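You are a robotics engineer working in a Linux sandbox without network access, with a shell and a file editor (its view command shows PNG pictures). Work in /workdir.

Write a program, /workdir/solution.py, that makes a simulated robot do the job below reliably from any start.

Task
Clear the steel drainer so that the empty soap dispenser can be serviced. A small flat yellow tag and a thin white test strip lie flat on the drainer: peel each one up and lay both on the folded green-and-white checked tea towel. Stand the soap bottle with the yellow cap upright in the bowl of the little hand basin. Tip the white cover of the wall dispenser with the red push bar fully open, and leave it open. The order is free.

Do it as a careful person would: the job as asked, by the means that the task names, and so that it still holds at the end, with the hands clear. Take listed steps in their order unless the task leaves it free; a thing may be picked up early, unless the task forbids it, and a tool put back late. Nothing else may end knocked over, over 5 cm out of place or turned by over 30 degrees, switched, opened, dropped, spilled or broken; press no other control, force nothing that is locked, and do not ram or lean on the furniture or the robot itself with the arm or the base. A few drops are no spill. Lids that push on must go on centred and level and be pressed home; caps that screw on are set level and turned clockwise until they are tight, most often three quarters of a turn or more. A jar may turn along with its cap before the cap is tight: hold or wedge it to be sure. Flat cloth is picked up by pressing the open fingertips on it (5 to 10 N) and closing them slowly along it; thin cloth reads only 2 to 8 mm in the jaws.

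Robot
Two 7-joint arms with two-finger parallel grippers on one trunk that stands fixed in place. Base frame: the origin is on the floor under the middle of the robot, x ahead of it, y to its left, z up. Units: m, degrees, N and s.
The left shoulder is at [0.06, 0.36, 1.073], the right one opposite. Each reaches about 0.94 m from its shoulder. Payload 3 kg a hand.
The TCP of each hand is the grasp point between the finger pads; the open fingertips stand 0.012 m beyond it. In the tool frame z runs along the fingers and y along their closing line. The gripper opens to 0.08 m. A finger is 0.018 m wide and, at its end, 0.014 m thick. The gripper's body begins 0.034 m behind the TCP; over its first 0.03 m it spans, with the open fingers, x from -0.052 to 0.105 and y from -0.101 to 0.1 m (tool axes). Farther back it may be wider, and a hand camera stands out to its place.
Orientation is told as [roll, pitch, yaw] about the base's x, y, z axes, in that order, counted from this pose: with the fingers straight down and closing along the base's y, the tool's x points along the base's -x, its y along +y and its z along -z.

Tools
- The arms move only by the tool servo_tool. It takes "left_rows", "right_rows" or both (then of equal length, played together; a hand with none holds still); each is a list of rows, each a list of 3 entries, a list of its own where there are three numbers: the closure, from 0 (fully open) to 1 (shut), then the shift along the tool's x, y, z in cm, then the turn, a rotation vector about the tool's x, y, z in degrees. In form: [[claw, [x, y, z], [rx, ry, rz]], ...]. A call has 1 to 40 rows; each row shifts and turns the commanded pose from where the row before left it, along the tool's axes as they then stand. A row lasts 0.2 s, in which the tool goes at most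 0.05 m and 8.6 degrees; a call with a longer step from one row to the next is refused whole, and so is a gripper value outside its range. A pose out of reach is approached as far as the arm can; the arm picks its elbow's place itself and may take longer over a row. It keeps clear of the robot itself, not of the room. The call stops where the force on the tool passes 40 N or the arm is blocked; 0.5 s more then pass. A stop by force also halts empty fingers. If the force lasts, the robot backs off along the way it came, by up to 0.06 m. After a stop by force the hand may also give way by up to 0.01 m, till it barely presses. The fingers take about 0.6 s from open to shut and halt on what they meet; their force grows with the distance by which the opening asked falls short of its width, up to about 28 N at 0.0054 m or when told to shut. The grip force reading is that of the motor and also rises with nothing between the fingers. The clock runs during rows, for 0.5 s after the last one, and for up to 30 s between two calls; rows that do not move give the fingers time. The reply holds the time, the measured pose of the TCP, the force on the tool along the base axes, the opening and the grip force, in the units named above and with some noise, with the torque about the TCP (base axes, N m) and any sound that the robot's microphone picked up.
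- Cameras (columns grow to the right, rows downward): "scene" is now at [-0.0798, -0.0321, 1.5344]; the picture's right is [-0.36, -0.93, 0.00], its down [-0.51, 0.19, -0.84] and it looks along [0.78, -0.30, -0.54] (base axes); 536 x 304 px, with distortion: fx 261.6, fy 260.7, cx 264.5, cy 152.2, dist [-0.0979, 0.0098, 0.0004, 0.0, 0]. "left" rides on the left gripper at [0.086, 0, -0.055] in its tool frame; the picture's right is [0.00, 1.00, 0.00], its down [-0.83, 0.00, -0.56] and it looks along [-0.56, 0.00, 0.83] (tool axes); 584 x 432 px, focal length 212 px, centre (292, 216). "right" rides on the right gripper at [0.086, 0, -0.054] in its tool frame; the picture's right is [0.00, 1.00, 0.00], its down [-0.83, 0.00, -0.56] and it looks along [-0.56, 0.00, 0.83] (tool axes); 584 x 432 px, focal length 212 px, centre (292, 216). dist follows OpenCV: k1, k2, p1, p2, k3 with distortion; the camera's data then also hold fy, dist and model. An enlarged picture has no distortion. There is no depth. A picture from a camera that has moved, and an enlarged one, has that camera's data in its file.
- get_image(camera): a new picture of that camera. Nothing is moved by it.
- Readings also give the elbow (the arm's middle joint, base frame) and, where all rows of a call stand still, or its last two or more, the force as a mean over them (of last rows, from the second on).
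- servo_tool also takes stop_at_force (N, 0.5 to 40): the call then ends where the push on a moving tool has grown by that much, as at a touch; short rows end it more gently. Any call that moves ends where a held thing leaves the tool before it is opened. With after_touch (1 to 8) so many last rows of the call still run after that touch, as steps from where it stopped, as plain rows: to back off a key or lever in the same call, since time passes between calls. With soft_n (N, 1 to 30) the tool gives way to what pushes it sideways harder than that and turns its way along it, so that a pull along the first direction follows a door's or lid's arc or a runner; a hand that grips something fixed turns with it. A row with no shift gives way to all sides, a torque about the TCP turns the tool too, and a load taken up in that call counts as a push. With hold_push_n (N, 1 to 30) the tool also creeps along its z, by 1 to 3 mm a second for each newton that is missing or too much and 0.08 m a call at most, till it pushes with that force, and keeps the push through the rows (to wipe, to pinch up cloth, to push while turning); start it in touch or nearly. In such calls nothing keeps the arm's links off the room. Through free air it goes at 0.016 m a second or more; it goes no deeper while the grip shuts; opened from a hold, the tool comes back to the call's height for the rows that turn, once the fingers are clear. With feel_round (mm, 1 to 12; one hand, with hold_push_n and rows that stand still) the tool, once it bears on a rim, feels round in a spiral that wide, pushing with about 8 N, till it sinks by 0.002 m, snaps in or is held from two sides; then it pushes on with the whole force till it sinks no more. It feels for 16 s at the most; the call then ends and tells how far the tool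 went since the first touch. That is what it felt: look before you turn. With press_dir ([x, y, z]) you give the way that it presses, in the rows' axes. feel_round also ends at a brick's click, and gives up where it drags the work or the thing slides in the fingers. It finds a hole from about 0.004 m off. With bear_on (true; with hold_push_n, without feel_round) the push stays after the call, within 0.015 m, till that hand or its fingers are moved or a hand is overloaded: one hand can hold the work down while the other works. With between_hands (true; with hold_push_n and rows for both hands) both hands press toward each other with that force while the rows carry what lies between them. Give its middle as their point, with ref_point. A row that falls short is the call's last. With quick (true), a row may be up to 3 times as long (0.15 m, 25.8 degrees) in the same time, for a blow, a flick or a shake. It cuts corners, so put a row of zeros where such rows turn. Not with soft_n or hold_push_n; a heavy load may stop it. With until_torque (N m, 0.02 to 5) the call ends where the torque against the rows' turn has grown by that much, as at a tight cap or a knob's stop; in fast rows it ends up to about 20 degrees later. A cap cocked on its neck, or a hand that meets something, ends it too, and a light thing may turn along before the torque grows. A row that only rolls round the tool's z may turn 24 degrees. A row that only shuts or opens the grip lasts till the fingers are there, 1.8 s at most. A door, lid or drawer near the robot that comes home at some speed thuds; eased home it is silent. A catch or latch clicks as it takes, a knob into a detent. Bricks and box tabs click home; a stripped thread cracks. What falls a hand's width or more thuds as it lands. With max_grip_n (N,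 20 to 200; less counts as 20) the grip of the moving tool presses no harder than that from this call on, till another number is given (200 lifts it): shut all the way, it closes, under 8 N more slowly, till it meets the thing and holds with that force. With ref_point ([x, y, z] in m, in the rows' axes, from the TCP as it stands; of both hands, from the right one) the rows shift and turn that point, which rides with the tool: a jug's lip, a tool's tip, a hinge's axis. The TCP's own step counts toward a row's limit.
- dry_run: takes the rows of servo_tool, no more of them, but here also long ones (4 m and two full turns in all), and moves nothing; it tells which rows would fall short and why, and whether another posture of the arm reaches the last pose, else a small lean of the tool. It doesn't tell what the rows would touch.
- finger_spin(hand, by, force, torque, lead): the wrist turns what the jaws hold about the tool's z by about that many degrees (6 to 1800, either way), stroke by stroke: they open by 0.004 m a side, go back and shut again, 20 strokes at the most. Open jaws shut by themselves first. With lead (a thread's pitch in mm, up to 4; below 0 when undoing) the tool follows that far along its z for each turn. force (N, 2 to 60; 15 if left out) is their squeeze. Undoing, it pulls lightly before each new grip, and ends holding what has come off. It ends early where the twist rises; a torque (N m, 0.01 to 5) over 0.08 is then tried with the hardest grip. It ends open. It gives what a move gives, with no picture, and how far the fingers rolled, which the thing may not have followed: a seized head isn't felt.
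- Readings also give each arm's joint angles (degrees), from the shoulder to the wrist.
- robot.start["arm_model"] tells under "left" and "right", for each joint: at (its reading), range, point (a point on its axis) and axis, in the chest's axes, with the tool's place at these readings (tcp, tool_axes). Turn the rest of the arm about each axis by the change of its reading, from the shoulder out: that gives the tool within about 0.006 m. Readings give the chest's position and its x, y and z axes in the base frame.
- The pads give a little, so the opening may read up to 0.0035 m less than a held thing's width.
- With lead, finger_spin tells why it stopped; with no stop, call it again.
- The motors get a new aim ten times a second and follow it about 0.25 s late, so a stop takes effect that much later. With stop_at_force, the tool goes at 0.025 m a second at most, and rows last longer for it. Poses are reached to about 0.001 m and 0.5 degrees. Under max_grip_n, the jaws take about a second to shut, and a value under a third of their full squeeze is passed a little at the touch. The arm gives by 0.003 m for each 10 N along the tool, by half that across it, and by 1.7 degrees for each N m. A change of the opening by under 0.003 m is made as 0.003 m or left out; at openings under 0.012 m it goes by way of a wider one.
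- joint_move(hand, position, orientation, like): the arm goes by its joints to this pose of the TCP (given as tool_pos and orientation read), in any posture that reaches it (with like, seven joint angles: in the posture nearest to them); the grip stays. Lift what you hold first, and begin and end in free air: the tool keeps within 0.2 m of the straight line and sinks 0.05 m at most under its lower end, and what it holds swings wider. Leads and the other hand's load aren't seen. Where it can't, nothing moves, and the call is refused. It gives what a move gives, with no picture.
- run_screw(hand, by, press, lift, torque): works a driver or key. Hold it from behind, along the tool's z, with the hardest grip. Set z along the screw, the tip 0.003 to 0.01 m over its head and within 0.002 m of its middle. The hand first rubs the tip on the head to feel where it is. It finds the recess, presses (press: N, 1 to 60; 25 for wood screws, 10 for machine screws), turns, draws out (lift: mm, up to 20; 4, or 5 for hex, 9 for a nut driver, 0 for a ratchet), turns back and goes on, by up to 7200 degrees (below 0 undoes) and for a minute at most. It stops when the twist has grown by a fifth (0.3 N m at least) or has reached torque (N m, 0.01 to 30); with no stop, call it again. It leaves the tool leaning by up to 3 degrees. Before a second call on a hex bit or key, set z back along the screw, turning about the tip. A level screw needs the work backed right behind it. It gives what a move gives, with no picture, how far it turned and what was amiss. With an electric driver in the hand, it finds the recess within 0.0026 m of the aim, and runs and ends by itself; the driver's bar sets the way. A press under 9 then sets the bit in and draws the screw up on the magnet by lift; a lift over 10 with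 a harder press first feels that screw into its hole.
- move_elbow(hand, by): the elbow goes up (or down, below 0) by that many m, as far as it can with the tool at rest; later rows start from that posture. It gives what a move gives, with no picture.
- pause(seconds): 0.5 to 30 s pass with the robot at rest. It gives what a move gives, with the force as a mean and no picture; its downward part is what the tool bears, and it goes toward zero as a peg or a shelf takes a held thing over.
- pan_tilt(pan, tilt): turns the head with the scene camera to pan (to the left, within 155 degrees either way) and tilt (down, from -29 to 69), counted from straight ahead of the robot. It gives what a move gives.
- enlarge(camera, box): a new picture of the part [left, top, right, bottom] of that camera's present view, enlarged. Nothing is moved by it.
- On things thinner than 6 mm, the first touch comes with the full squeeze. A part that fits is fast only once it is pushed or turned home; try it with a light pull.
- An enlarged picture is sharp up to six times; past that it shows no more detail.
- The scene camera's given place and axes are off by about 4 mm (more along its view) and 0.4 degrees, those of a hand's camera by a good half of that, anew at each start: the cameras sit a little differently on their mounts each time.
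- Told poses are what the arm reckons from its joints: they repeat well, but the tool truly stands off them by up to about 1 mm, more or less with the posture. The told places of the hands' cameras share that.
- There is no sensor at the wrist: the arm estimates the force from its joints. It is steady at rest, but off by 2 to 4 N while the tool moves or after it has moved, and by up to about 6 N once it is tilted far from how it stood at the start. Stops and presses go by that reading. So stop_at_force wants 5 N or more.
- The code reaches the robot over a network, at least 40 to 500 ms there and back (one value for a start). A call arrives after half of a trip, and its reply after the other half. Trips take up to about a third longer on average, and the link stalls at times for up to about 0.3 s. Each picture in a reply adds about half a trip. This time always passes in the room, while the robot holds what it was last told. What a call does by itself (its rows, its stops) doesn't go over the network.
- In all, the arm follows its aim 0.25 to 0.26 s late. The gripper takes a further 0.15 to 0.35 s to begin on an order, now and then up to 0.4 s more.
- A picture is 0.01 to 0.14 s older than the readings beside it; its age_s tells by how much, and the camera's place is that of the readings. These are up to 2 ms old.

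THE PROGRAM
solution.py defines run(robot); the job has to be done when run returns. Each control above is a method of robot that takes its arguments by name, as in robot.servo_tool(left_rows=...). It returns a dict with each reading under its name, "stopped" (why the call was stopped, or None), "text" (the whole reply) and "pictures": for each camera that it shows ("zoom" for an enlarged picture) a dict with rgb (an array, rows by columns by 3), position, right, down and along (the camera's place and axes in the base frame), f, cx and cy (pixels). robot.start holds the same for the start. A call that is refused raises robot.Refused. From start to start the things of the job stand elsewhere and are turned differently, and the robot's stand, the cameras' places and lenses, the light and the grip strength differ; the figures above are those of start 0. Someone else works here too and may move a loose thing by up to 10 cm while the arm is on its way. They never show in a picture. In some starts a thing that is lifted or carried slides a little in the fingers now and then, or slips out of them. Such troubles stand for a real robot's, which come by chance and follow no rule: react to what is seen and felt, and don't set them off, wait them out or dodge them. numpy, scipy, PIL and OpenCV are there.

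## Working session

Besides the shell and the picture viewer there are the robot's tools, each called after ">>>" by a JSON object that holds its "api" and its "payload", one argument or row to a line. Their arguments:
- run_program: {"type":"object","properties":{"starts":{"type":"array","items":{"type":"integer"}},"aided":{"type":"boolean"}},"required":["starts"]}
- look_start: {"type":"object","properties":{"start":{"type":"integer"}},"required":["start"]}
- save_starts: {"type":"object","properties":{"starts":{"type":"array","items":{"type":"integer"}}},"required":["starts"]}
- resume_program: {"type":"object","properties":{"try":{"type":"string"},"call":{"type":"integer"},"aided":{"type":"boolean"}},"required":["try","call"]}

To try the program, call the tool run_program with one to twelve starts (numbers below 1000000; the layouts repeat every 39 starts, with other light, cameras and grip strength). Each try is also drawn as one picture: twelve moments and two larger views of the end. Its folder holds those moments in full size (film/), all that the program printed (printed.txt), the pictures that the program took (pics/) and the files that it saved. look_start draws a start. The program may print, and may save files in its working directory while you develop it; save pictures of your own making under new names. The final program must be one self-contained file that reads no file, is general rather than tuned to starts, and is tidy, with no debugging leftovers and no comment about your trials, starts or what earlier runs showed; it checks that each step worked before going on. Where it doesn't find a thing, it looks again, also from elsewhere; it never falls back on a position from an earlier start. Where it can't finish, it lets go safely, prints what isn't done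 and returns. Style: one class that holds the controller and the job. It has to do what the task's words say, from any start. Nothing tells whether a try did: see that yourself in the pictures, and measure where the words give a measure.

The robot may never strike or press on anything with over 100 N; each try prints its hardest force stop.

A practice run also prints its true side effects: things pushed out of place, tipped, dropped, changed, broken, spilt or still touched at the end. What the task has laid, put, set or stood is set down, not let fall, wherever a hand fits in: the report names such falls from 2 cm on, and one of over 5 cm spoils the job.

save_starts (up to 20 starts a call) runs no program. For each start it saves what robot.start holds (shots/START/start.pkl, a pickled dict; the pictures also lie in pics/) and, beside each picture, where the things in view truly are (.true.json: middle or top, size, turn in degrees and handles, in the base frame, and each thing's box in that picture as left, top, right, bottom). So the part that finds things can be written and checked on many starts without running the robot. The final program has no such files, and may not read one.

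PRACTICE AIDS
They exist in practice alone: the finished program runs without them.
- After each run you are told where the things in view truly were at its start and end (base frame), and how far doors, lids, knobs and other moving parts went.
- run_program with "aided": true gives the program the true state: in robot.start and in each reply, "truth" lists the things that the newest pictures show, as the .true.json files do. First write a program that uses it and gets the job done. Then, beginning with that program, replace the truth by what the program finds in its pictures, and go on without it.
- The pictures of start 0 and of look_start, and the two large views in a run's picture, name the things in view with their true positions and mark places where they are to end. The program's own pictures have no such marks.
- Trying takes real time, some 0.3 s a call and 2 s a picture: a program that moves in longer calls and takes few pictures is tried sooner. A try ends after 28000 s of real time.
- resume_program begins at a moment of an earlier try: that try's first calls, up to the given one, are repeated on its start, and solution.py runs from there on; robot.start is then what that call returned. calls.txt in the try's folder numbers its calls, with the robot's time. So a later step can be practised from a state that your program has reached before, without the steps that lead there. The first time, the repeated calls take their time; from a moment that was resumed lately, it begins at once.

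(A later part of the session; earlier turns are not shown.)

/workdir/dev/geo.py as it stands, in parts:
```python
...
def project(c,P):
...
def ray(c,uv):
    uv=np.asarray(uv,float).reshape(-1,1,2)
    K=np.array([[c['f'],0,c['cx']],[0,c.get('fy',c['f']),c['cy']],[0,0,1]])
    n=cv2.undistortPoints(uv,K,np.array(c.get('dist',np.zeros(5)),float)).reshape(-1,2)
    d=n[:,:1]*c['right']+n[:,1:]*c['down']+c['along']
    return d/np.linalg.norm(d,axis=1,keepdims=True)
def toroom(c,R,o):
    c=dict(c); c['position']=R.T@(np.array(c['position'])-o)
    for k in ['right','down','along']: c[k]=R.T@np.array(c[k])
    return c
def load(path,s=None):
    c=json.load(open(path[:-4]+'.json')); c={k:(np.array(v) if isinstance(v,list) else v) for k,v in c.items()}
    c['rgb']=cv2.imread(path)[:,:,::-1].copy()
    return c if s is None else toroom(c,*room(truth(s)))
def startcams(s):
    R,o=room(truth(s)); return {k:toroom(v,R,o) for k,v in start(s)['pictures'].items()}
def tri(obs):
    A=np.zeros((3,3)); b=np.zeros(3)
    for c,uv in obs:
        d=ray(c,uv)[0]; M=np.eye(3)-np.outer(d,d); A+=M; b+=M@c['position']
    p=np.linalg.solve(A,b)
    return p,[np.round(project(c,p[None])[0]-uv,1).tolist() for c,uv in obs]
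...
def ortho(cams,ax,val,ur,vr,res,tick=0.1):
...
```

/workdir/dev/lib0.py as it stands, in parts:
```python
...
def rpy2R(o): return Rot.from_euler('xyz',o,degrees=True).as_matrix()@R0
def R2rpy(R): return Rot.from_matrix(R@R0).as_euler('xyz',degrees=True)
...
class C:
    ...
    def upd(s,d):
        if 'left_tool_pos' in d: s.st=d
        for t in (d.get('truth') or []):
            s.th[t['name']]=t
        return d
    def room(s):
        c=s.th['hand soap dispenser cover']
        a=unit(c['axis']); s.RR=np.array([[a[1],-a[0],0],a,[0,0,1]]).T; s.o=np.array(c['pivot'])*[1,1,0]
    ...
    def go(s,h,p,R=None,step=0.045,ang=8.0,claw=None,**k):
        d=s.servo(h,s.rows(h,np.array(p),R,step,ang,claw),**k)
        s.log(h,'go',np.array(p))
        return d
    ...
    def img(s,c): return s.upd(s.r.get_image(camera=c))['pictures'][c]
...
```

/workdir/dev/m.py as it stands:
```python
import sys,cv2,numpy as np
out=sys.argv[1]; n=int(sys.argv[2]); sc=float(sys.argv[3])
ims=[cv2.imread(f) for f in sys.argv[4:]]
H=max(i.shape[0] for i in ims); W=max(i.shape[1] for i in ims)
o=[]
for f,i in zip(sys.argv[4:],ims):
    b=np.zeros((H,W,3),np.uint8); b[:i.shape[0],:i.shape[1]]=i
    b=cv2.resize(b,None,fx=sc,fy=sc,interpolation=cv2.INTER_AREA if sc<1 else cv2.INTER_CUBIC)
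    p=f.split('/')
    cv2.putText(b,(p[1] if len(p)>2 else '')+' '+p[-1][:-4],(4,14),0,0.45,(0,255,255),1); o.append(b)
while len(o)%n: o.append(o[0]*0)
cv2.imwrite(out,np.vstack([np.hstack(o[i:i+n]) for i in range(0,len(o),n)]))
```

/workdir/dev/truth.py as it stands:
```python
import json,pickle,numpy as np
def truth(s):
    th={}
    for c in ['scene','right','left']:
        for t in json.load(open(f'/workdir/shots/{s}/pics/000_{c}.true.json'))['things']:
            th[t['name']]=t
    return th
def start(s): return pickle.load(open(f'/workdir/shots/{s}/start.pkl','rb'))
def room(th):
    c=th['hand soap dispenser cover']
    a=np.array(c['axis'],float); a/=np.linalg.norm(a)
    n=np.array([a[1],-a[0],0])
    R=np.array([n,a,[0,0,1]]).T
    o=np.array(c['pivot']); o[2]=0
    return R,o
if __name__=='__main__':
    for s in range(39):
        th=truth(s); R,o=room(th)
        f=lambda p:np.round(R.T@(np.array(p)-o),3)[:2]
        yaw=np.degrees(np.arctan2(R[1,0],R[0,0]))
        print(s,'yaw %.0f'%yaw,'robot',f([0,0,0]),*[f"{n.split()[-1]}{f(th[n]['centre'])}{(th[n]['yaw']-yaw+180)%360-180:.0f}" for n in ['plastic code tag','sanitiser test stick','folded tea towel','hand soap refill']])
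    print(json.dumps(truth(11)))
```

>>> {"api": "run_program", "payload": {
  "starts": [7],
  "aided": true
}}

```text
start 7: the program ran to its end; ended at 39 s after 27 calls; force stops 0; side effects: none; picture: runs/007_start7/film.png
truly, at the start (base frame, m): plastic code tag middle [0.604, 0.078, 0.913], turned 51.0 degrees; folded tea towel middle [0.748, 0.235, 0.92], turned -62.0 degrees; sanitiser test stick middle [0.366, 0.135, 0.914], turned 179.0 degrees; hand soap refill middle [0.516, 0.27, 0.984], turned 149.0 degrees; hand basin top [0.768, -0.287, 0.78], turned -90.0 degrees; hand soap dispenser cover middle [0.879, -0.208, 1.306], turned to 0.0 degrees (shut 0.0, open 85.0)
truly, at the end (base frame, m): plastic code tag middle [0.604, 0.078, 0.913], turned 51.0 degrees; folded tea towel middle [0.748, 0.235, 0.92], turned -62.0 degrees; sanitiser test stick middle [0.366, 0.135, 0.914], turned 179.0 degrees; hand soap refill middle [0.516, 0.27, 0.984], turned 149.0 degrees; hand basin top [0.768, -0.287, 0.78], turned -90.0 degrees; hand soap dispenser cover middle [0.879, -0.208, 1.306], turned to 0.0 degrees (shut 0.0, open 85.0); hand soap push bar middle [0.841, -0.208, 1.18], slid to -0.0 (shut 0.0, open 0.012); hand sanitiser push bar middle [0.841, -0.386, 1.18], slid to -0.0 (shut 0.0, open 0.012); hand sanitiser dispenser cover middle [0.879, -0.386, 1.306], turned to 0.0 degrees (shut 0.0, open 85.0); blue plaster pack middle [0.878, -0.042, 1.397], turned -90.0 degrees; wound wipe pack middle [0.915, -0.013, 1.398], turned -90.0 degrees; large hand sanitiser refill middle [0.9, -0.352, 0.989], turned -94.0 degrees
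truly, parts that move: hand soap dispenser cover turns from 0 (shut) to 85 (open) degrees: 0 at the start, 0 to 0 on the way, 0 at the end; hand soap push bar slides from 0 (shut) to 12 (open) mm: -0 at the start, -0 to -0 on the way, -0 at the end; hand sanitiser push bar slides from 0 (shut) to 12 (open) mm: -0 at the start, -0 to -0 on the way, -0 at the end; hand sanitiser dispenser cover turns from 0 (shut) to 85 (open) degrees: 0 at the start, 0 to 0 on the way, 0 at the end
e right forearm leant on something, up to 28 N', 'hardest press of base, trunk or arm so far: 44 N', 'stops so far: 8']
    15 0.0 {'name': 'hand soap push bar', 'centre': [0.841, -0.208, 1.18], 'handles': [[0.831, -0.208, 1.178]], 'moves': 'slides', 'axis': [1.0, 0.0, 0.0], 'now': -0.0, 'shut_open': [0.0, 0.012]}
go t 26.4 right room [-1.662e-01  8.000e-04  1.187e+00] err [ 0.3  0.8 -1.9] ori [46.2, -90.0, -46.3] F [-0.3, -0.1, 1.0] gap 0.0 27.4 q [120.8, -53.1, -90.7, 112.7, -157.3, 50.3, 108.3] stop None ['the right forearm leant on something, up to 6 N', 'hardest press of base, trunk or arm so far: 44 N', 'stops so far: 8']
    20 0.0 {'name': 'hand soap push bar', 'centre': [0.841, -0.208, 1.18], 'handles': [[0.831, -0.208, 1.178]], 'moves': 'slides', 'axis': [1.0, 0.0, 0.0], 'now': -0.0, 'shut_open': [0.0, 0.012]}
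go t 28.7 right room [-1.9810e-01 -1.0000e-04  1.2209e+00] err [ 0.6 -0.1  0.1] ori [27.3, -90.0, -27.3] F [0.5, -0.8, 1.2] gap 0.0 27.7 q [114.1, -50.3, -83.8, 117.6, -152.3, 50.6, 106.7] stop None ['hardest press of base, trunk or arm so far: 44 N', 'stops so far: 8']
    30 0.0 {'name': 'hand soap push bar', 'centre': [0.841, -0.208, 1.18], 'handles': [[0.831, -0.208, 1.178]], 'moves': 'slides', 'axis': [1.0, 0.0, 0.0], 'now': -0.0, 'shut_open': [0.0, 0.012]}
go t 31.0 right room [-2.2550e-01 -1.0000e-04  1.2578e+00] err [-0.6 -0.1 -0.1] ori [7.2, -90.0, -7.2] F [1.3, -0.3, 1.0] gap 0.0 27.7 q [108.1, -48.6, -76.7, 120.4, -146.9, 50.3, 103.9] stop None ['hardest press of base, trunk or arm so far: 44 N', 'stops so far: 8']
    40 0.0 {'name': 'hand soap push bar', 'centre': [0.841, -0.208, 1.18], 'handles': [[0.831, -0.208, 1.178]], 'moves': 'slides', 'axis': [1.0, 0.0, 0.0], 'now': -0.0, 'shut_open': [0.0, 0.012]}
go t 33.4 right room [-2.4480e-01 -1.0000e-03  1.2185e+00] err [ 0.7 -0.9  0.7] ori [41.6, -90.0, -41.7] F [-0.7, 0.3, 1.6] gap 0.0 27.4 q [106.7, -53.3, -76.8, 127.4, -151.9, 55.3, 105.4] stop None ['hardest press of base, trunk or arm so far: 44 N', 'stops so far: 8']
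go t 34.8 right room [-3.4500e-01 -9.0000e-04  1.2188e+00] err [-0.2  0.1  0.3] ori [41.8, -90.0, -41.9] F [1.3, 0.6, 1.0] gap 0.0 27.5 q [92.1, -56.7, -62.4, 145.3, -146.9, 61.7, 105.2] stop None ['hardest press of base, trunk or arm so far: 44 N', 'stops so far: 8']
    40 0.0 {'name': 'hand soap push bar', 'centre': [0.841, -0.208, 1.18], 'handles': [[0.831, -0.208, 1.178]], 'moves': 'slides', 'axis': [1.0, 0.0, 0.0], 'now': -0.0, 'shut_open': [0.0, 0.012]}
```

```bash
cd /workdir; D=$(ls -d runs/* | tail -1); P=$D/pics; cut -c1-260 $D/printed.txt | head -14; python3 dev/m.py view/a.png 4 0.75 $(ls $P/*.png | grep -v 000_ | sed -n '1p;7p;10p;11p')
```

```text
go t 2.7 right room [-3.5000e-01 -1.0000e-04  1.2498e+00] err [-0.  -0.1 -0.2] ori [0.4, -63.5, -0.3] F [-0.2, 0.5, 0.9] gap 0.0 27.4 q [-7.0, -24.6, 16.1, 138.4, -55.4, 4.6, 64.9] stop None []
go t 7.0 right room [-1.7000e-01 -7.0000e-04  1.1316e+00] err [ 0.  -0.7  1.6] ori [-70.3, -90.0, 70.2] F [0.2, -0.5, 0.8] gap 0.0 27.3 q [122.6, -50.5, -96.9, 115.9, -162.3, 52.6, 116.8] stop None []
go t 8.4 right room [-0.1473 -0.0015  1.1312] err [-59.3  -1.5   1.2] ori [-34.3, -89.9, 34.0] F [0.3, -1.0, 0.0] gap 0.0 27.1 q [125.6, -54.9, -98.0, 110.9, -163.4, 51.5, 113.2] stop stopped in row 3 (right hand): the arm was blocked; the commanded pose is no
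go t 10.2 right room [-1.4640e-01 -7.0000e-04  1.1317e+00] err [-58.4  -0.7 -23.3] ori [-31.8, -89.9, 31.5] F [0.7, -0.2, 0.6] gap 0.0 27.5 q [125.9, -54.9, -98.1, 110.7, -163.3, 51.5, 113.1] stop stopped in row 3 (right hand): the arm was blocked; the command
go t 12.2 right room [-0.1547  0.0066  1.1312] err [-62.4   6.6 -14.4] ori [-33.9, -89.9, 33.5] F [1.0, 0.1, 1.1] gap 0.0 27.2 q [125.5, -54.5, -97.4, 112.5, -162.8, 53.0, 113.3] stop stopped in row 2 (right hand): the arm was blocked (forearm on something out
    1 0.0 {'name': 'hand soap push bar', 'centre': [0.841, -0.208, 1.18], 'handles': [[0.831, -0.208, 1.178]], 'moves': 'slides', 'axis': [1.0, 0.0, 0.0], 'now': -0.0, 'shut_open': [0.0, 0.012]}
go t 15.4 right room [-0.1559  0.0137  1.136 ] err [-59.4  13.7 -11.2] ori [-39.5, -89.9, 39.2] F [0.5, -1.3, 1.2] gap 0.0 27.7 q [125.8, -56.1, -96.1, 112.5, -162.5, 54.0, 111.1] stop stopped in row 3 (right hand): the arm was blocked (forearm on something ou
    2 0.0 {'name': 'hand soap push bar', 'centre': [0.841, -0.208, 1.18], 'handles': [[0.831, -0.208, 1.178]], 'moves': 'slides', 'axis': [1.0, 0.0, 0.0], 'now': -0.0, 'shut_open': [0.0, 0.012]}
go t 17.3 right room [-0.1463  0.0105  1.1391] err [-41.4  10.5 -11.6] ori [-41.4, -90.0, 41.0] F [-0.3, 0.0, 0.1] gap 0.0 27.1 q [126.8, -56.7, -96.7, 110.1, -162.6, 52.7, 110.5] stop stopped in row 3 (right hand): the arm was blocked (forearm on something ou
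    4 0.0 {'name': 'hand soap push bar', 'centre': [0.841, -0.208, 1.18], 'handles': [[0.831, -0.208, 1.178]], 'moves': 'slides', 'axis': [1.0, 0.0, 0.0], 'now': -0.0, 'shut_open': [0.0, 0.012]}
go t 19.4 right room [-0.1456  0.011   1.1389] err [-32.5  11.  -15.6] ori [-1.1, -89.8, 0.9] F [-0.2, -0.1, 0.6] gap 0.0 27.0 q [127.0, -56.7, -97.0, 109.8, -162.4, 52.3, 110.5] stop stopped in row 2 (right hand): the arm was blocked (forearm on something out
    6 0.0 {'name': 'hand soap push bar', 'centre': [0.841, -0.208, 1.18], 'handles': [[0.831, -0.208, 1.178]], 'moves': 'slides', 'axis': [1.0, 0.0, 0.0], 'now': -0.0, 'shut_open': [0.0, 0.012]}
go t 21.4 right room [-0.1455  0.0116  1.138 ] err [-16.3  11.6 -25. ] ori [9.5, -89.5, -9.5] F [2.4, -0.4, 4.8] gap 0.0 27.4 q [127.0, -56.5, -97.0, 109.8, -162.2, 52.0, 110.7] stop stopped in row 2 (right hand): the arm was blocked (forearm on something outs
    10 0.0 {'name': 'hand soap push bar', 'centre': [0.841, -0.208, 1.18], 'handles': [[0.831, -0.208, 1.178]], 'moves': 'slides', 'axis': [1.0, 0.0, 0.0], 'now': -0.0, 'shut_open': [0.0, 0.012]}
```

View /workdir/view/a.png

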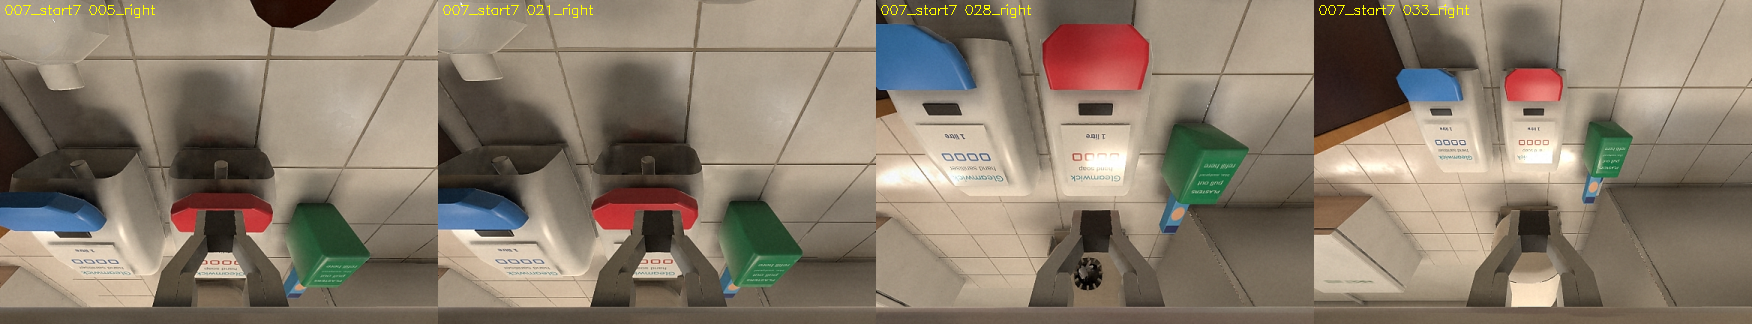

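```bash
cd /workdir; cat > dev/kin.py <<'E'
import numpy as np
LO=np.radians([-164,-99,-164,6,-164,-33,-209.]); HI=np.radians([164,99,164,174,164,179,119.])
UP=np.array([0.0825,0,0.316]); FORE=np.array([-0.0825,0,0.384]); TOOL=np.array([-0.088,0,0.207])
def rz(a):
    c,s=np.cos(a),np.sin(a); R=np.zeros(np.shape(a)+(3,3)); R[...,0,0]=c;R[...,0,1]=-s;R[...,1,0]=s;R[...,1,1]=c;R[...,2,2]=1; return R
def ry(a):
    c,s=np.cos(a),np.sin(a); R=np.zeros(np.shape(a)+(3,3)); R[...,0,0]=c;R[...,0,2]=s;R[...,2,0]=-s;R[...,2,2]=c;R[...,1,1]=1; return R
def shoulder(h): return np.array([0.06,0.36 if h=='left' else -0.36,1.073])
def frames(h,q):
    m=-1 if h=='left' else 1
    q=np.asarray(q)
    R1=rz(m*q[...,0]); R2=R1@ry(q[...,1]); R3=R2@rz(m*q[...,2]); R4=R3@ry(q[...,3]); R5=R4@rz(m*q[...,4]); R6=R5@ry(q[...,5]); R7=R6@rz(m*q[...,6])
    S=np.broadcast_to(shoulder(h),R1.shape[:-1]); E=S+R3@UP; W=E+R4@FORE; T=W+R6@TOOL
    return [S,S,S,E,W,W,T],[R1,R2,R3,R4,R5,R6,R7]
def fk(h,q):
    P,R=frames(h,q); return P[6],R[6]
def jac(h,q):
    m=-1 if h=='left' else 1
    P,R=frames(h,q)
    ax=np.stack([R[i][...,:,1] if i%2 else m*R[i][...,:,2] for i in range(7)],-2)
    return np.swapaxes(np.concatenate([np.cross(ax,P[6][...,None,:]-np.stack(P,-2)),ax],-1),-1,-2)
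def ik(h,p,R,q7=None):
    m=-1 if h=='left' else 1
    if q7 is None: q7=np.arange(LO[6],HI[6],np.radians(2))
    R6=R@rz(-m*q7); d=p-R6@TOOL-shoulder(h)
    la,lb=np.linalg.norm(UP),np.linalg.norm(FORE)
    with np.errstate(invalid='ignore'):
        q4=np.arctan2(UP[0],UP[2])-np.arctan2(FORE[0],FORE[2])+np.arccos(((d*d).sum(-1)-la*la-lb*lb)/(2*la*lb))
        d4=ry(-q4)@UP+FORE; d6=np.einsum('...ij,...i->...j',R6,d)
        s5=np.arcsin(-d6[...,1]/d4[...,0])
    out=[]
    for q5 in (s5,np.where(s5>0,np.pi,-np.pi)-s5):
        q6=np.arctan2(d4[...,0]*np.cos(q5),d4[...,2])-np.arctan2(d6[...,0],d6[...,2])
        q6=(q6+np.pi/2)%(2*np.pi)-np.pi/2
        R3=R6@ry(-q6)@rz(-q5)@ry(-q4)
        for s in (1,-1):
            q1=np.arctan2(s*R3[...,1,2],s*R3[...,0,2]); q2=s*np.arccos(np.clip(R3[...,2,2],-1,1)); q3=np.arctan2(s*R3[...,2,1],-s*R3[...,2,0])
            out.append(np.stack([m*q1,q2,m*q3,q4,m*q5,q6,q7+0*q1],-1))
    q=np.concatenate(out)
    return q[((q>LO)&(q<HI)).all(-1)]
E
cd dev; python3 -c "
from kin import *; from truth import *; from lib0 import *
for s in (0,2,7):
  d=start(s)
  for h in ('left','right'):
    q=np.radians(d['arm_model'][h]['at']); p,R=fk(h,q); print(p-d[h+'_tool_pos'],R2rpy(R),d[h+'_orientation'])
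    Q=ik(h,p,R); P,RR=fk(h,Q); print(len(Q),abs(P-p).max(),abs(RR-R).max(),np.degrees(np.abs(Q-q).max(1).min()))
R,o=room(truth(7))
P,_=frames('right',np.radians([125.6, -54.9, -98.0, 110.9, -163.4, 51.5, 113.2])); print([np.round(R.T@(p-o),3) for p in P])
"
cd ..; cat dev/lib0.py dev/kin.py > solution.py; cat >> solution.py <<'E'
def run(robot):
    c=C(robot); c.room()
    h='left'
    log=[]
    def rec(w,d):
        c.upd(d); log.append((w,d['t'],d[h+'_joint angles'],d[h+'_tool_pos'],d[h+'_orientation']))
        print(w,d['t'],d[h+'_joint angles'],d[h+'_tool_pos'],d['stopped'],[l for l in d['text'].split('\n') if not l.startswith(('left_','right_','t:','chest','head','right joints allow','left joints allow','stopped in'))])
    for p,o in [([0.55,0.4,1.2],[0,0,0]),([0.75,0.4,1.25],[0,-85,0])]:
        p=np.array(p); R=rpy2R(o)
        Q=ik(h,p,R); Q=Q[(np.minimum(Q-LO,HI-Q).min(1)>0.15)&(Q[:,1]*np.cos(Q[:,0])>-0.7)&(abs(Q[:,0])<1.7)]
        E=frames(h,Q)[0][3]
        for ey in [0.4,0.55,0.25]:
            q=Q[np.argmin(abs(E[:,1]-ey)+(E[:,2]<1.1))]
            print('want',np.round(np.degrees(q),1))
            try: rec('jm',robot.joint_move(hand=h,position=p.tolist(),orientation=o,like=np.degrees(q).tolist()))
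            except robot.Refused as e: print('refused',e); continue
            rec('still',robot.servo_tool(left_rows=[[0,[0,0,0],[0,0,0]]]*5))
            rec('1mm x5',robot.servo_tool(left_rows=[[0,[0,0,0.1],[0,0,0]]]*5))
            rec('1mm x20',robot.servo_tool(left_rows=[[0,[0,0,0.1],[0,0,0]]]*20))
            rec('-2.5cm',robot.servo_tool(left_rows=[[0,[0,0,-2.5],[0,0,0]]]))
            rec('4x2cm',robot.servo_tool(left_rows=[[0,[0,0,2],[0,0,0]]]*4))
            rec('-4x2cm',robot.servo_tool(left_rows=[[0,[0,0,-2],[0,0,0]]]*4))
    pickle.dump(log,open('log.pkl','wb'))
E
```

```text
[4.37128047e-05 7.72328262e-05 4.84225652e-05] [-0.09394103 -0.00968545  0.0036531 ] [-0.1, 0.0, 0.0]
106 1.1102230246251565e-15 2.4137864016587907e-15 13.049948385752762
[-2.83290600e-05  2.83586337e-05 -1.99362241e-04] [ 0.00221316 -0.02617948  0.02165148] [0.0, 0.0, 0.0]
146 6.106226635438361e-16 6.152305227768995e-16 1.2559695273211315
[2.26236072e-04 6.16406616e-05 1.59569976e-05] [ 0.00398246  0.03866992 -0.02128536] [0.0, 0.0, 0.0]
95 5.551115123125783e-16 1.351010774607031e-15 1.4786202848546994
[-8.54109356e-05  2.42399615e-06 -1.16967589e-05] [ 0.02079889 -0.12002211  0.03187941] [0.0, -0.1, 0.0]
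106 1.1102230246251565e-15 1.945058697438995e-15 12.685892545819547
[-1.92982227e-05 -8.28341381e-05  1.32333101e-05] [ 0.01931381  0.00639168 -0.03842167] [0.0, 0.0, 0.0]
91 6.661338147750939e-16 1.3083067615382582e-15 5.985939709251164
[0.00016514 0.00015551 0.00010289] [ 0.02785988 -0.00798106 -0.00262289] [0.0, 0.0, 0.0]
95 4.996003610813204e-16 1.2295936838158106e-15 1.546090065074387
[array([-0.877, -0.152,  1.073]), array([-0.877, -0.152,  1.073]), array([-0.877, -0.152,  1.073]), array([-0.656, -0.32 ,  1.245]), array([-0.354, -0.082,  1.167]), array([-0.354, -0.082,  1.167]), array([-0.147, -0.002,  1.131])]
```

>>> {"api": "run_program", "payload": {
  "starts": [5],
  "aided": true
}}

```text
start 5: the program ran to its end; ended at 104 s after 42 calls; force stops 0; side effects: none; picture: runs/008_start5/film.png
truly, at the start (base frame, m): plastic code tag middle [0.547, -0.231, 0.913], turned 87.0 degrees; folded tea towel middle [0.965, -0.247, 0.92], turned -9.0 degrees; sanitiser test stick middle [0.775, 0.004, 0.914], turned -134.0 degrees; hand soap refill middle [0.806, -0.489, 0.984], turned 44.0 degrees; hand soap dispenser cover middle [0.757, -0.768, 1.306], turned to 0.0 degrees (shut 0.0, open 85.0)
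truly, at the end (base frame, m): plastic code tag middle [0.547, -0.231, 0.913], turned 87.0 degrees; folded tea towel middle [0.965, -0.247, 0.92], turned -9.0 degrees; sanitiser test stick middle [0.775, 0.004, 0.914], turned -134.0 degrees; hand soap refill middle [0.806, -0.489, 0.984], turned 44.0 degrees; hand soap dispenser cover middle [0.757, -0.768, 1.306], turned to 0.0 degrees (shut 0.0, open 85.0)
truly, parts that move: hand soap dispenser cover turns from 0 (shut) to 85 (open) degrees: 0 at the start, 0 to 0 on the way, 0 at the end
18.3, 81.3, -19.8] [0.5501, 0.4001, 1.1948] None []
1mm x20 40.8 [-66.7, -22.9, 53.2, 116.5, 18.5, 78.5, -19.8] [0.5501, 0.3997, 1.1753] None []
-2.5cm 41.6 [-66.4, -22.7, 52.0, 113.0, 17.8, 81.9, -19.3] [0.5502, 0.3996, 1.2002] None []
4x2cm 43.1 [-66.4, -21.5, 55.4, 123.5, 18.6, 70.3, -19.5] [0.5499, 0.3998, 1.1201] None []
-4x2cm 44.6 [-66.2, -22.6, 51.8, 113.1, 17.7, 81.8, -19.2] [0.5499, 0.4, 1.1998] None []
want [  73.9   13.3  -79.9  105.6  154.8   15.8 -143. ]
jm 49.5 [75.4, 15.1, -81.9, 106.0, 152.7, 16.7, -139.3] [0.7503, 0.3999, 1.2502] None []
still 51.2 [75.3, 15.1, -81.9, 106.0, 152.7, 16.8, -139.2] [0.7504, 0.4002, 1.2502] None []
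1mm x5 52.9 [73.0, 16.1, -80.0, 105.3, 151.9, 17.0, -137.6] [0.7548, 0.4006, 1.2499] None []
1mm x20 57.6 [65.4, 20.8, -73.8, 101.7, 149.6, 17.9, -131.4] [0.775, 0.3995, 1.2478] None []
-2.5cm 58.6 [75.7, 15.4, -82.4, 106.2, 152.6, 16.9, -138.9] [0.7498, 0.4005, 1.2502] None []
4x2cm 60.1 [50.7, 31.1, -63.0, 90.1, 144.9, 18.0, -119.3] [0.8293, 0.4005, 1.2432] None []
-4x2cm 61.6 [75.2, 14.5, -81.6, 106.1, 153.2, 16.6, -140.5] [0.75, 0.4004, 1.2494] None []
want [ -84.7   41.8   92.9  107.6 -149.    20.1  109. ]
jm 69.6 [-84.7, 44.6, 93.9, 108.3, -147.4, 21.6, 104.9] [0.7501, 0.4003, 1.2498] None []
still 71.2 [-84.6, 44.6, 93.9, 108.3, -147.4, 21.6, 104.9] [0.7502, 0.4002, 1.2498] None []
1mm x5 72.9 [-83.0, 53.1, 96.1, 108.9, -144.9, 25.9, 94.3] [0.7548, 0.3999, 1.25] None []
1mm x20 77.6 [-78.7, 54.1, 93.4, 104.8, -144.9, 25.3, 93.1] [0.7747, 0.4004, 1.2474] None []
-2.5cm 78.5 [-83.9, 54.7, 97.4, 110.3, -144.7, 27.0, 92.8] [0.7504, 0.3999, 1.2499] None []
4x2cm 80.0 [-67.1, 58.4, 87.5, 92.3, -143.3, 23.8, 86.6] [0.83, 0.4006, 1.2425] None []
-4x2cm 81.5 [-83.8, 54.5, 97.3, 110.1, -144.7, 26.8, 93.0] [0.7502, 0.3996, 1.2501] None []
want [  78.7   23.7  -88.2  107.8  148.6   20.5 -127. ]
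jm 91.5 [79.1, 27.0, -89.8, 108.4, 147.2, 22.1, -122.7] [0.7501, 0.4, 1.2499] None []
still 93.2 [79.1, 27.0, -89.8, 108.4, 147.2, 22.1, -122.6] [0.7501, 0.4001, 1.2497] None []
1mm x5 94.9 [77.5, 27.4, -88.4, 107.5, 147.0, 22.1, -122.0] [0.7549, 0.4, 1.2497] None []
1mm x20 99.6 [70.8, 29.9, -82.9, 103.6, 146.3, 22.2, -119.0] [0.7748, 0.3998, 1.2479] None []
-2.5cm 100.5 [79.4, 27.4, -90.1, 108.5, 147.1, 22.3, -122.2] [0.75, 0.3992, 1.2501] None []
4x2cm 102.0 [55.8, 37.3, -71.7, 91.6, 143.9, 21.3, -110.9] [0.8292, 0.4006, 1.2429] None []
-4x2cm 103.4 [79.3, 25.4, -89.4, 108.3, 147.7, 21.4, -124.7] [0.7494, 0.4, 1.2503] None []
```

```bash
cd /workdir; D=$(ls -d runs/* | tail -1); cut -c1-220 $D/printed.txt | head -30; ls $D
```

```text
want [ 26.8 -14.6 -27.9 113.6  -6.9  79.4   1. ]
jm 1.6 [27.2, -14.7, -28.1, 113.8, -6.9, 79.2, 1.1] [0.55, 0.3994, 1.1997] None []
still 3.3 [27.1, -14.7, -28.0, 113.7, -6.9, 79.2, 1.1] [0.55, 0.3994, 1.1999] None []
1mm x5 5.0 [27.0, -14.8, -28.0, 114.6, -7.0, 78.5, 1.1] [0.5497, 0.3994, 1.195] None []
1mm x20 9.7 [26.7, -14.6, -28.2, 117.3, -7.0, 75.6, 1.0] [0.5502, 0.4003, 1.1754] None []
-2.5cm 10.5 [26.6, -14.7, -27.7, 113.8, -6.8, 79.2, 0.9] [0.5503, 0.4004, 1.2005] None []
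4x2cm 12.0 [25.5, -13.4, -28.1, 124.3, -6.7, 67.4, 0.6] [0.5496, 0.4003, 1.1201] None []
-4x2cm 13.5 [25.1, -14.6, -26.4, 113.9, -6.5, 79.1, 0.7] [0.5495, 0.4, 1.2001] None []
want [ 80.8 -42.4 -62.5 111.2 -36.7  91.3  25. ]
jm 15.8 [78.6, -39.8, -62.2, 111.6, -34.6, 89.7, 23.2] [0.5504, 0.4005, 1.1993] None []
still 17.5 [78.6, -39.7, -62.2, 111.6, -34.5, 89.7, 23.1] [0.5502, 0.4003, 1.1995] None []
1mm x5 19.2 [78.4, -39.8, -62.4, 112.2, -34.7, 89.1, 23.2] [0.5502, 0.4001, 1.1952] None []
1mm x20 23.9 [77.8, -40.0, -63.3, 115.0, -35.3, 86.4, 23.5] [0.5501, 0.3998, 1.1753] None []
-2.5cm 24.8 [78.5, -39.8, -62.1, 111.6, -34.5, 89.7, 23.2] [0.5497, 0.4, 1.2] None []
4x2cm 26.2 [78.2, -41.3, -67.3, 121.7, -38.4, 79.8, 25.2] [0.55, 0.3994, 1.1194] None []
-4x2cm 27.7 [78.4, -39.8, -62.0, 111.6, -34.5, 89.7, 23.1] [0.5494, 0.4003, 1.2004] None []
want [-70.  -24.6  54.3 112.9  19.9  82.5 -21. ]
jm 32.7 [-67.4, -23.2, 52.6, 113.0, 18.3, 82.1, -19.8] [0.5494, 0.4002, 1.1999] None []
still 34.4 [-67.4, -23.2, 52.6, 113.1, 18.3, 82.1, -19.8] [0.5494, 0.4002, 1.1999] None []
1mm x5 36.1 [-67.3, -23.1, 52.8, 113.7, 18.3, 81.3, -19.8] [0.5501, 0.4001, 1.1948] None []
1mm x20 40.8 [-66.7, -22.9, 53.2, 116.5, 18.5, 78.5, -19.8] [0.5501, 0.3997, 1.1753] None []
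-2.5cm 41.6 [-66.4, -22.7, 52.0, 113.0, 17.8, 81.9, -19.3] [0.5502, 0.3996, 1.2002] None []
4x2cm 43.1 [-66.4, -21.5, 55.4, 123.5, 18.6, 70.3, -19.5] [0.5499, 0.3998, 1.1201] None []
-4x2cm 44.6 [-66.2, -22.6, 51.8, 113.1, 17.7, 81.8, -19.2] [0.5499, 0.4, 1.1998] None []
want [  73.9   13.3  -79.9  105.6  154.8   15.8 -143. ]
jm 49.5 [75.4, 15.1, -81.9, 106.0, 152.7, 16.7, -139.3] [0.7503, 0.3999, 1.2502] None []
still 51.2 [75.3, 15.1, -81.9, 106.0, 152.7, 16.8, -139.2] [0.7504, 0.4002, 1.2502] None []
1mm x5 52.9 [73.0, 16.1, -80.0, 105.3, 151.9, 17.0, -137.6] [0.7548, 0.4006, 1.2499] None []
1mm x20 57.6 [65.4, 20.8, -73.8, 101.7, 149.6, 17.9, -131.4] [0.775, 0.3995, 1.2478] None []
-2.5cm 58.6 [75.7, 15.4, -82.4, 106.2, 152.6, 16.9, -138.9] [0.7498, 0.4005, 1.2502] None []
calls.txt
film
film.png
log.pkl
pics
printed.txt
solution.py
```

```bash
cd /workdir; cat >> dev/kin.py <<'E'
# (link, x, y, z, r) in the link frames of the right arm; y mirrored for the left
BALLS=np.array([
 (1,0,0.06,0,0.075),(1,0,-0.06,0,0.075),(1,0,0,0.12,0.062),(1,0,0,0.18,0.06),
 (2,0,0,0.23,0.062),(2,0.04,0.03,0.28,0.06),
 (3,0,0.055,0,0.065),(3,0,-0.055,0,0.065),(3,-0.045,-0.03,0.05,0.06),(3,-0.0825,0,0.10,0.06),
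 (4,0,0,-0.22,0.06),(4,0,0.04,-0.175,0.055),(4,0,0.075,-0.13,0.04),(4,0,0.085,-0.085,0.04),(4,0,0.085,-0.045,0.04),(4,0,0.07,0,0.06),
 (5,0,0,0,0.055),(5,-0.045,0,0,0.055),(5,-0.088,0,-0.025,0.055),(5,-0.088,0,0.02,0.052),
 (6,0,0,-0.13,0.05),(6,0,0.05,-0.122,0.03),(6,0,-0.05,-0.122,0.03),(6,0,0.08,-0.105,0.025),(6,0,-0.08,-0.105,0.025),
 *[(6,0,y,-0.086,0.03) for y in (-0.075,-0.038,0,0.038,0.075)],
 *[(6,0,y,-0.055,0.023) for y in (-0.082,-0.055,-0.027,0,0.027,0.055,0.082)],
 (6,-0.036,0,-0.085,0.024),(6,0.05,0,-0.085,0.012),(6,0.086,0,-0.058,0.024)])
def balls(h,q):
    P,R=frames(h,q); k=BALLS[:,0].astype(int); c=BALLS[:,1:4]*[1,-1 if h=='left' else 1,1]
    P=np.stack(P,-2)[...,k,:]; R=np.stack(R,-3)[...,k,:,:]
    return P+np.einsum('...ij,...j->...i',R,c)
E
cd dev; cat > ov.py <<'E'
from geo import *; from kin import *
def overlay(c,qs,sc=1):
    im=cv2.resize(c['rgb'][:,:,::-1].copy(),None,fx=sc,fy=sc,interpolation=cv2.INTER_CUBIC)
    for h,q in qs.items():
        B=balls(h,np.radians(q)); uv=project(c,B); z=(B-c['position'])@c['along']
        for u,zz,r in zip(uv,z,BALLS[:,4]):
            if u[0]>-5000 and zz>0.2: cv2.circle(im,tuple(int(a) for a in u*sc),int(r/zz*c['f']*sc),(0,0,255),1)
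    return im
E
cd ..; cat dev/lib0.py dev/kin.py > solution.py; cat >> solution.py <<'E'
def run(robot):
    c=C(robot); c.room()
    log=[]
    def shot(pan,tilt):
        c.upd(robot.pan_tilt(pan=pan,tilt=tilt)); p=c.img('scene'); log.append((p,{h:c.st[h+'_joint angles'] for h in ('left','right')}))
    c.go('left',[0.6,0.45,1.2]); c.go('right',[0.55,-0.3,1.25])
    shot(30,20); shot(-30,20)
    c.go('left',[0.65,0.1,1.25],rpy2R([0,0,60])); shot(15,15)
    c.go('left',[0.65,0.3,1.3],rpy2R([0,-60,-70])); shot(25,15)
    c.go('left',[0.4,0.25,1.35],rpy2R([0,40,-30])); p=c.img('left'); log.append((p,{'right':c.st['right_joint angles']}))
    c.go('left',[0.35,0.3,1.45],rpy2R([0,90,30])); p=c.img('left'); log.append((p,{'right':c.st['right_joint angles']}))
    pickle.dump(log,open('log.pkl','wb'))
E
```

```text
(no output)
```

>>> {"api": "run_program", "payload": {
  "starts": [5],
  "aided": true
}}

```text
start 5: the program ran to its end; ended at 25 s after 16 calls; force stops 0; side effects: none; picture: runs/009_start5/film.png
truly, at the start (base frame, m): plastic code tag middle [0.547, -0.231, 0.913], turned 87.0 degrees; folded tea towel middle [0.965, -0.247, 0.92], turned -9.0 degrees; sanitiser test stick middle [0.775, 0.004, 0.914], turned -134.0 degrees; hand soap refill middle [0.806, -0.489, 0.984], turned 44.0 degrees; hand soap dispenser cover middle [0.757, -0.768, 1.306], turned to 0.0 degrees (shut 0.0, open 85.0)
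truly, at the end (base frame, m): plastic code tag middle [0.547, -0.231, 0.913], turned 87.0 degrees; folded tea towel middle [0.965, -0.247, 0.92], turned -9.0 degrees; sanitiser test stick middle [0.775, 0.004, 0.914], turned -134.0 degrees; hand soap refill middle [0.806, -0.489, 0.984], turned 44.0 degrees
truly, parts that move: hand soap dispenser cover turns from 0 (shut) to 85 (open) degrees: 0 at the start, 0 to 0 on the way, 0 at the end
go t 1.4 left room [-1.031   0.7509  1.1997] err [-0.1  0.  -0.3] ori [-0.1, 0.1, 0.0] F [-0.1, -3.0, 1.0] gap 0.08 0.1 q [-3.9, -2.7, -5.5, 102.7, -0.2, 80.0, -9.4] stop None []
go t 3.9 right room [-0.5363  0.1855  1.2505] err [-0.1  0.4  0.5] ori [0.1, 0.2, 0.0] F [0.0, 2.2, 0.9] gap 0.08 0.1 q [5.1, -11.4, 1.7, 105.0, 0.4, 86.6, 6.7] stop None []
go t 10.5 left room [-0.748   0.5384  1.2509] err [-0.2 -0.4  0.9] ori [0.1, -0.3, 60.2] F [-0.9, 0.7, 1.4] gap 0.08 0.0 q [16.8, 19.2, 9.5, 66.4, -3.4, 94.7, 85.7] stop None []
go t 16.9 left room [-0.8901  0.6795  1.2999] err [-0.9 -0.1 -0.1] ori [0.2, -60.1, -70.0] F [-1.4, -3.6, 3.1] gap 0.08 0.0 q [12.4, -4.5, -20.9, 104.4, 60.0, 74.6, -93.2] stop None []
go t 22.1 left room [-1.0303  0.4689  1.3508] err [1.  0.1 0.8] ori [0.0, 39.7, -29.9] F [1.1, 1.2, -1.4] gap 0.08 0.1 q [16.3, -2.8, 5.7, 78.9, -8.0, 143.0, -12.7] stop None []
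go t 25.0 left room [-1.1004  0.4688  1.4493] err [ 1.4 -0.4 -0.7] ori [119.0, 89.4, 148.9] F [1.4, -0.4, 1.5] gap 0.08 0.1 q [3.1, -4.9, -17.4, 97.2, 80.9, 164.2, 82.5] stop None []
```

```bash
cd /workdir/dev; python3 -c "
from ov import *
D=sorted(glob.glob('../runs/*'))[-1]
L=pickle.load(open(D+'/log.pkl','rb'))
ims=[overlay(c,q,1.5) for c,q in L[:4]]
r=[overlay(c,q,804/584)[:594,:804] for c,q in L[4:]]
cv2.imwrite('../view/a.png',np.vstack([np.hstack(ims[:2]),np.hstack(ims[2:4]),np.hstack(r)]))
"
```

```text
(no output)
```

View /workdir/view/a.png

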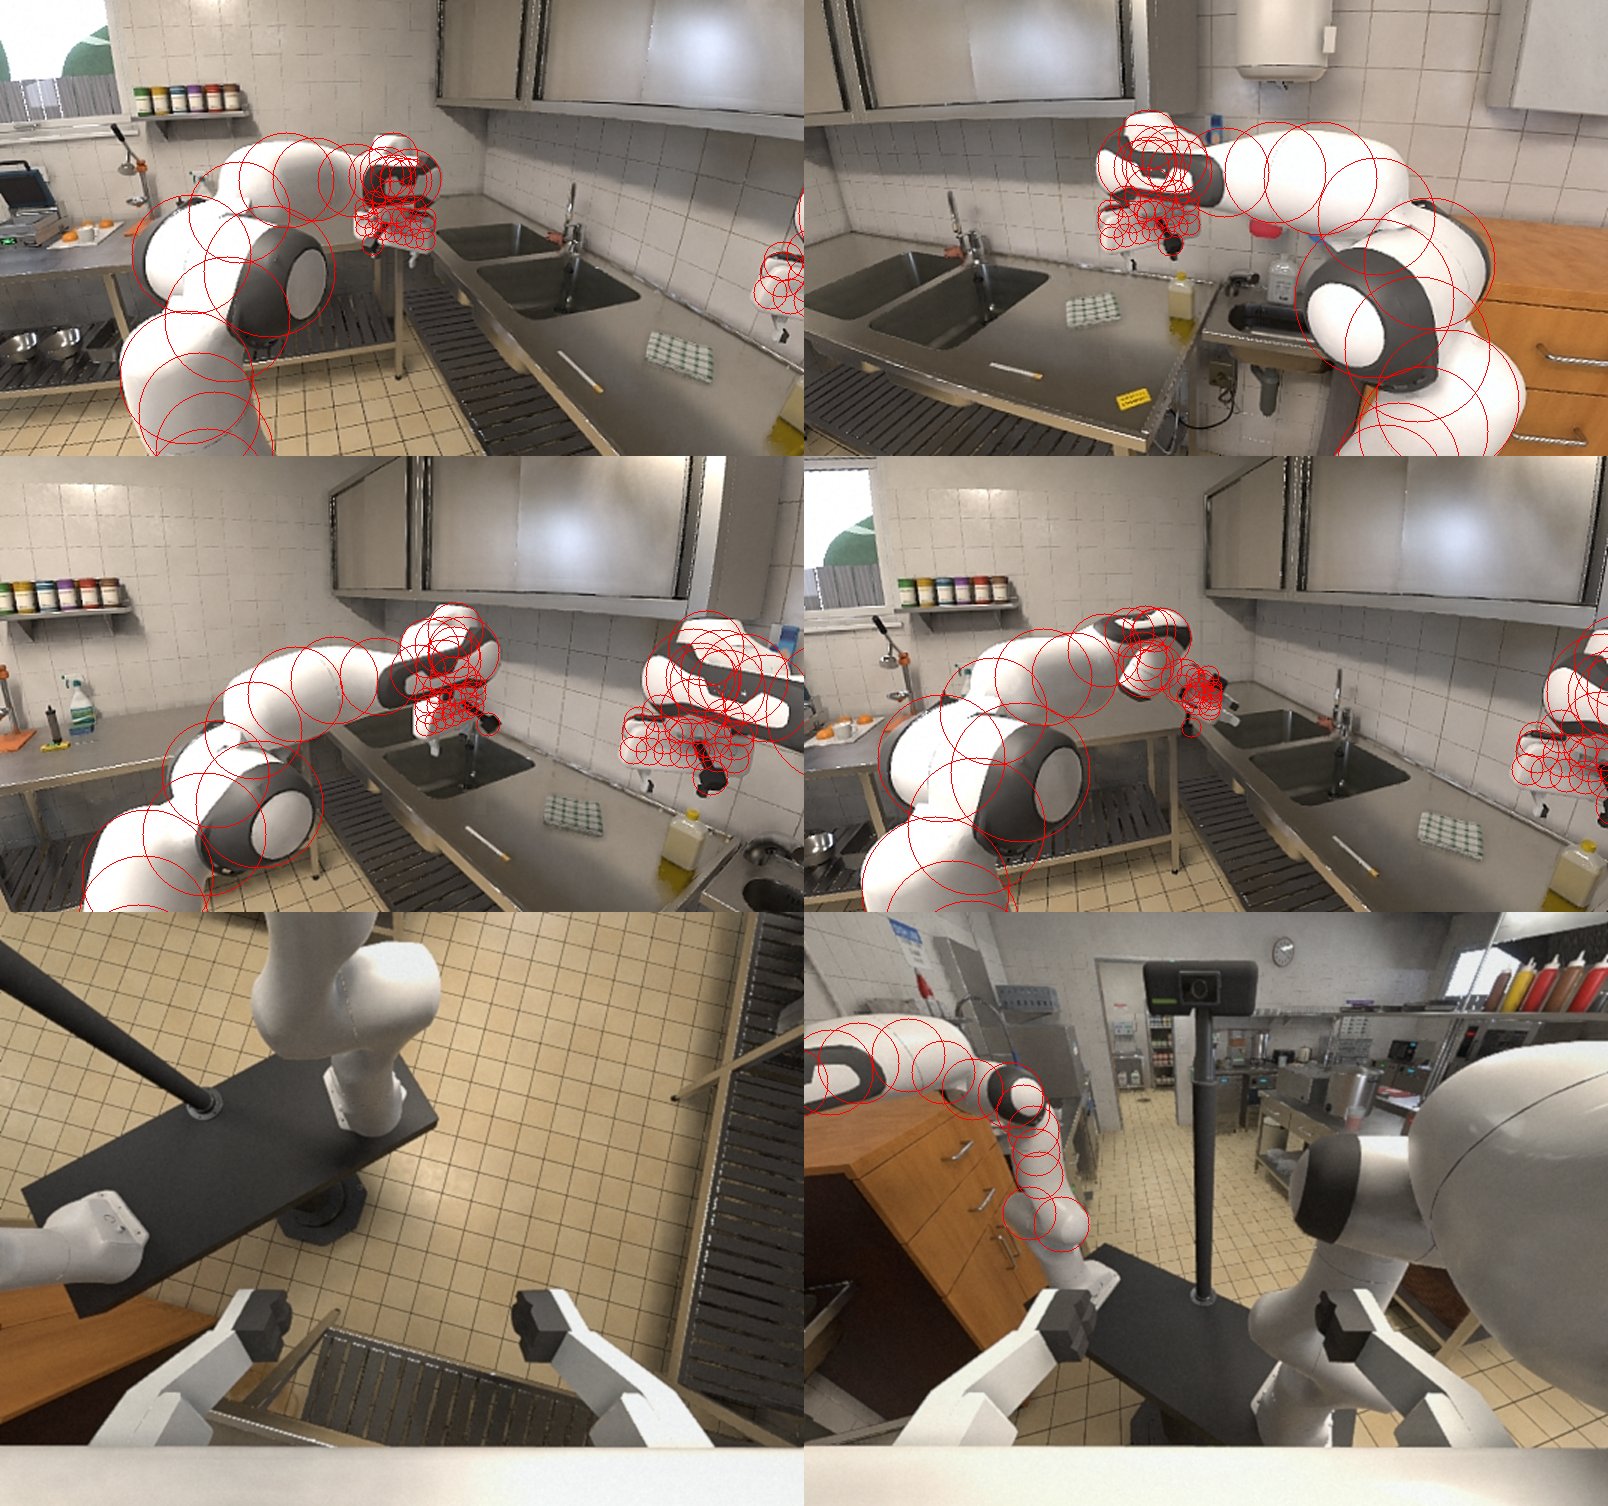

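```bash
cd /workdir/dev; python3 -c "
from geo import *
a=load('../runs/005_start7/pics/017_scene.png',7); b=load('../runs/005_start7/pics/019_scene.png',7)
L=pickle.load(open('../runs/009_start5/log.pkl','rb')); R,o=room(truth(5)); c=toroom(L[1][0],R,o)
d=load('../runs/003_start7/pics/004_right.png',7)
print('paper bottom', tri([(a,(1503-1168,604-432)),(c,((1281-804)/1.5,72/1.5)),(d,(869-584,329))]))
print('cupboard corner', tri([(a,(1417-1168,641-432)),(c,((1160-804)/1.5,121/1.5))]))
def hit(c,uv,ax,v):
    r=ray(c,uv)[0]; return np.round(c['position']+r*(v-c['position'][ax])/r[ax],3)
print(hit(a,(1417-1168,641-432),0,-0.37), hit(a,(1464-1168,590-432),0,-0.12),hit(a,(1538-1168,590-432),0,-0.12),hit(d,(869-584,394),2,1.6),hit(d,(812-584,370),2,1.6),hit(d,(925-584,370),2,1.6))
z=load('../runs/005_start7/pics/010_zoom.png',7); e=load('../runs/003_start7/pics/015_right.png',7)
print('spout',tri([(z,(1485-1168,218)),(d,(888-584,26)),(e,(1532-1168,760-432))]))
print('basin corner',tri([(z,(1615-1168,290)),(e,(1237-1168,568-432))]))
cams=[startcams(s)['scene'] for s in range(39)]
t=load('../runs/005_start7/pics/013_right.png',7)
i1=ortho([t],2,0.912,(0.5,-0.3),(0.05,-0.75),0.001,0.05)
cv2.imwrite('../view/a.png',i1)
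"
```

```text
paper bottom (array([-0.10800934, -0.02131292,  1.61354603]), [[-2.3, -1.5], [0.6, 2.2], [-2.0, 2.1]])
cupboard corner (array([-0.30658497,  0.24883297,  1.50530847]), [[-0.3, 1.9], [0.2, -1.4]])
[-0.37   0.244  1.518] [-0.12   0.104  1.655] [-0.12  -0.147  1.655] [-0.264 -0.011  1.6  ] [-0.223 -0.108  1.6  ] [-0.222  0.081  1.6  ]
spout (array([-0.13967613,  0.01861054,  1.02855419]), [[-0.3, -0.5], [-0.8, 0.0], [0.6, -1.5]])
basin corner (array([-0.28413651, -0.26975904,  0.90903129]), [[1.1, -1.3], [4.5, -1.5]])
```

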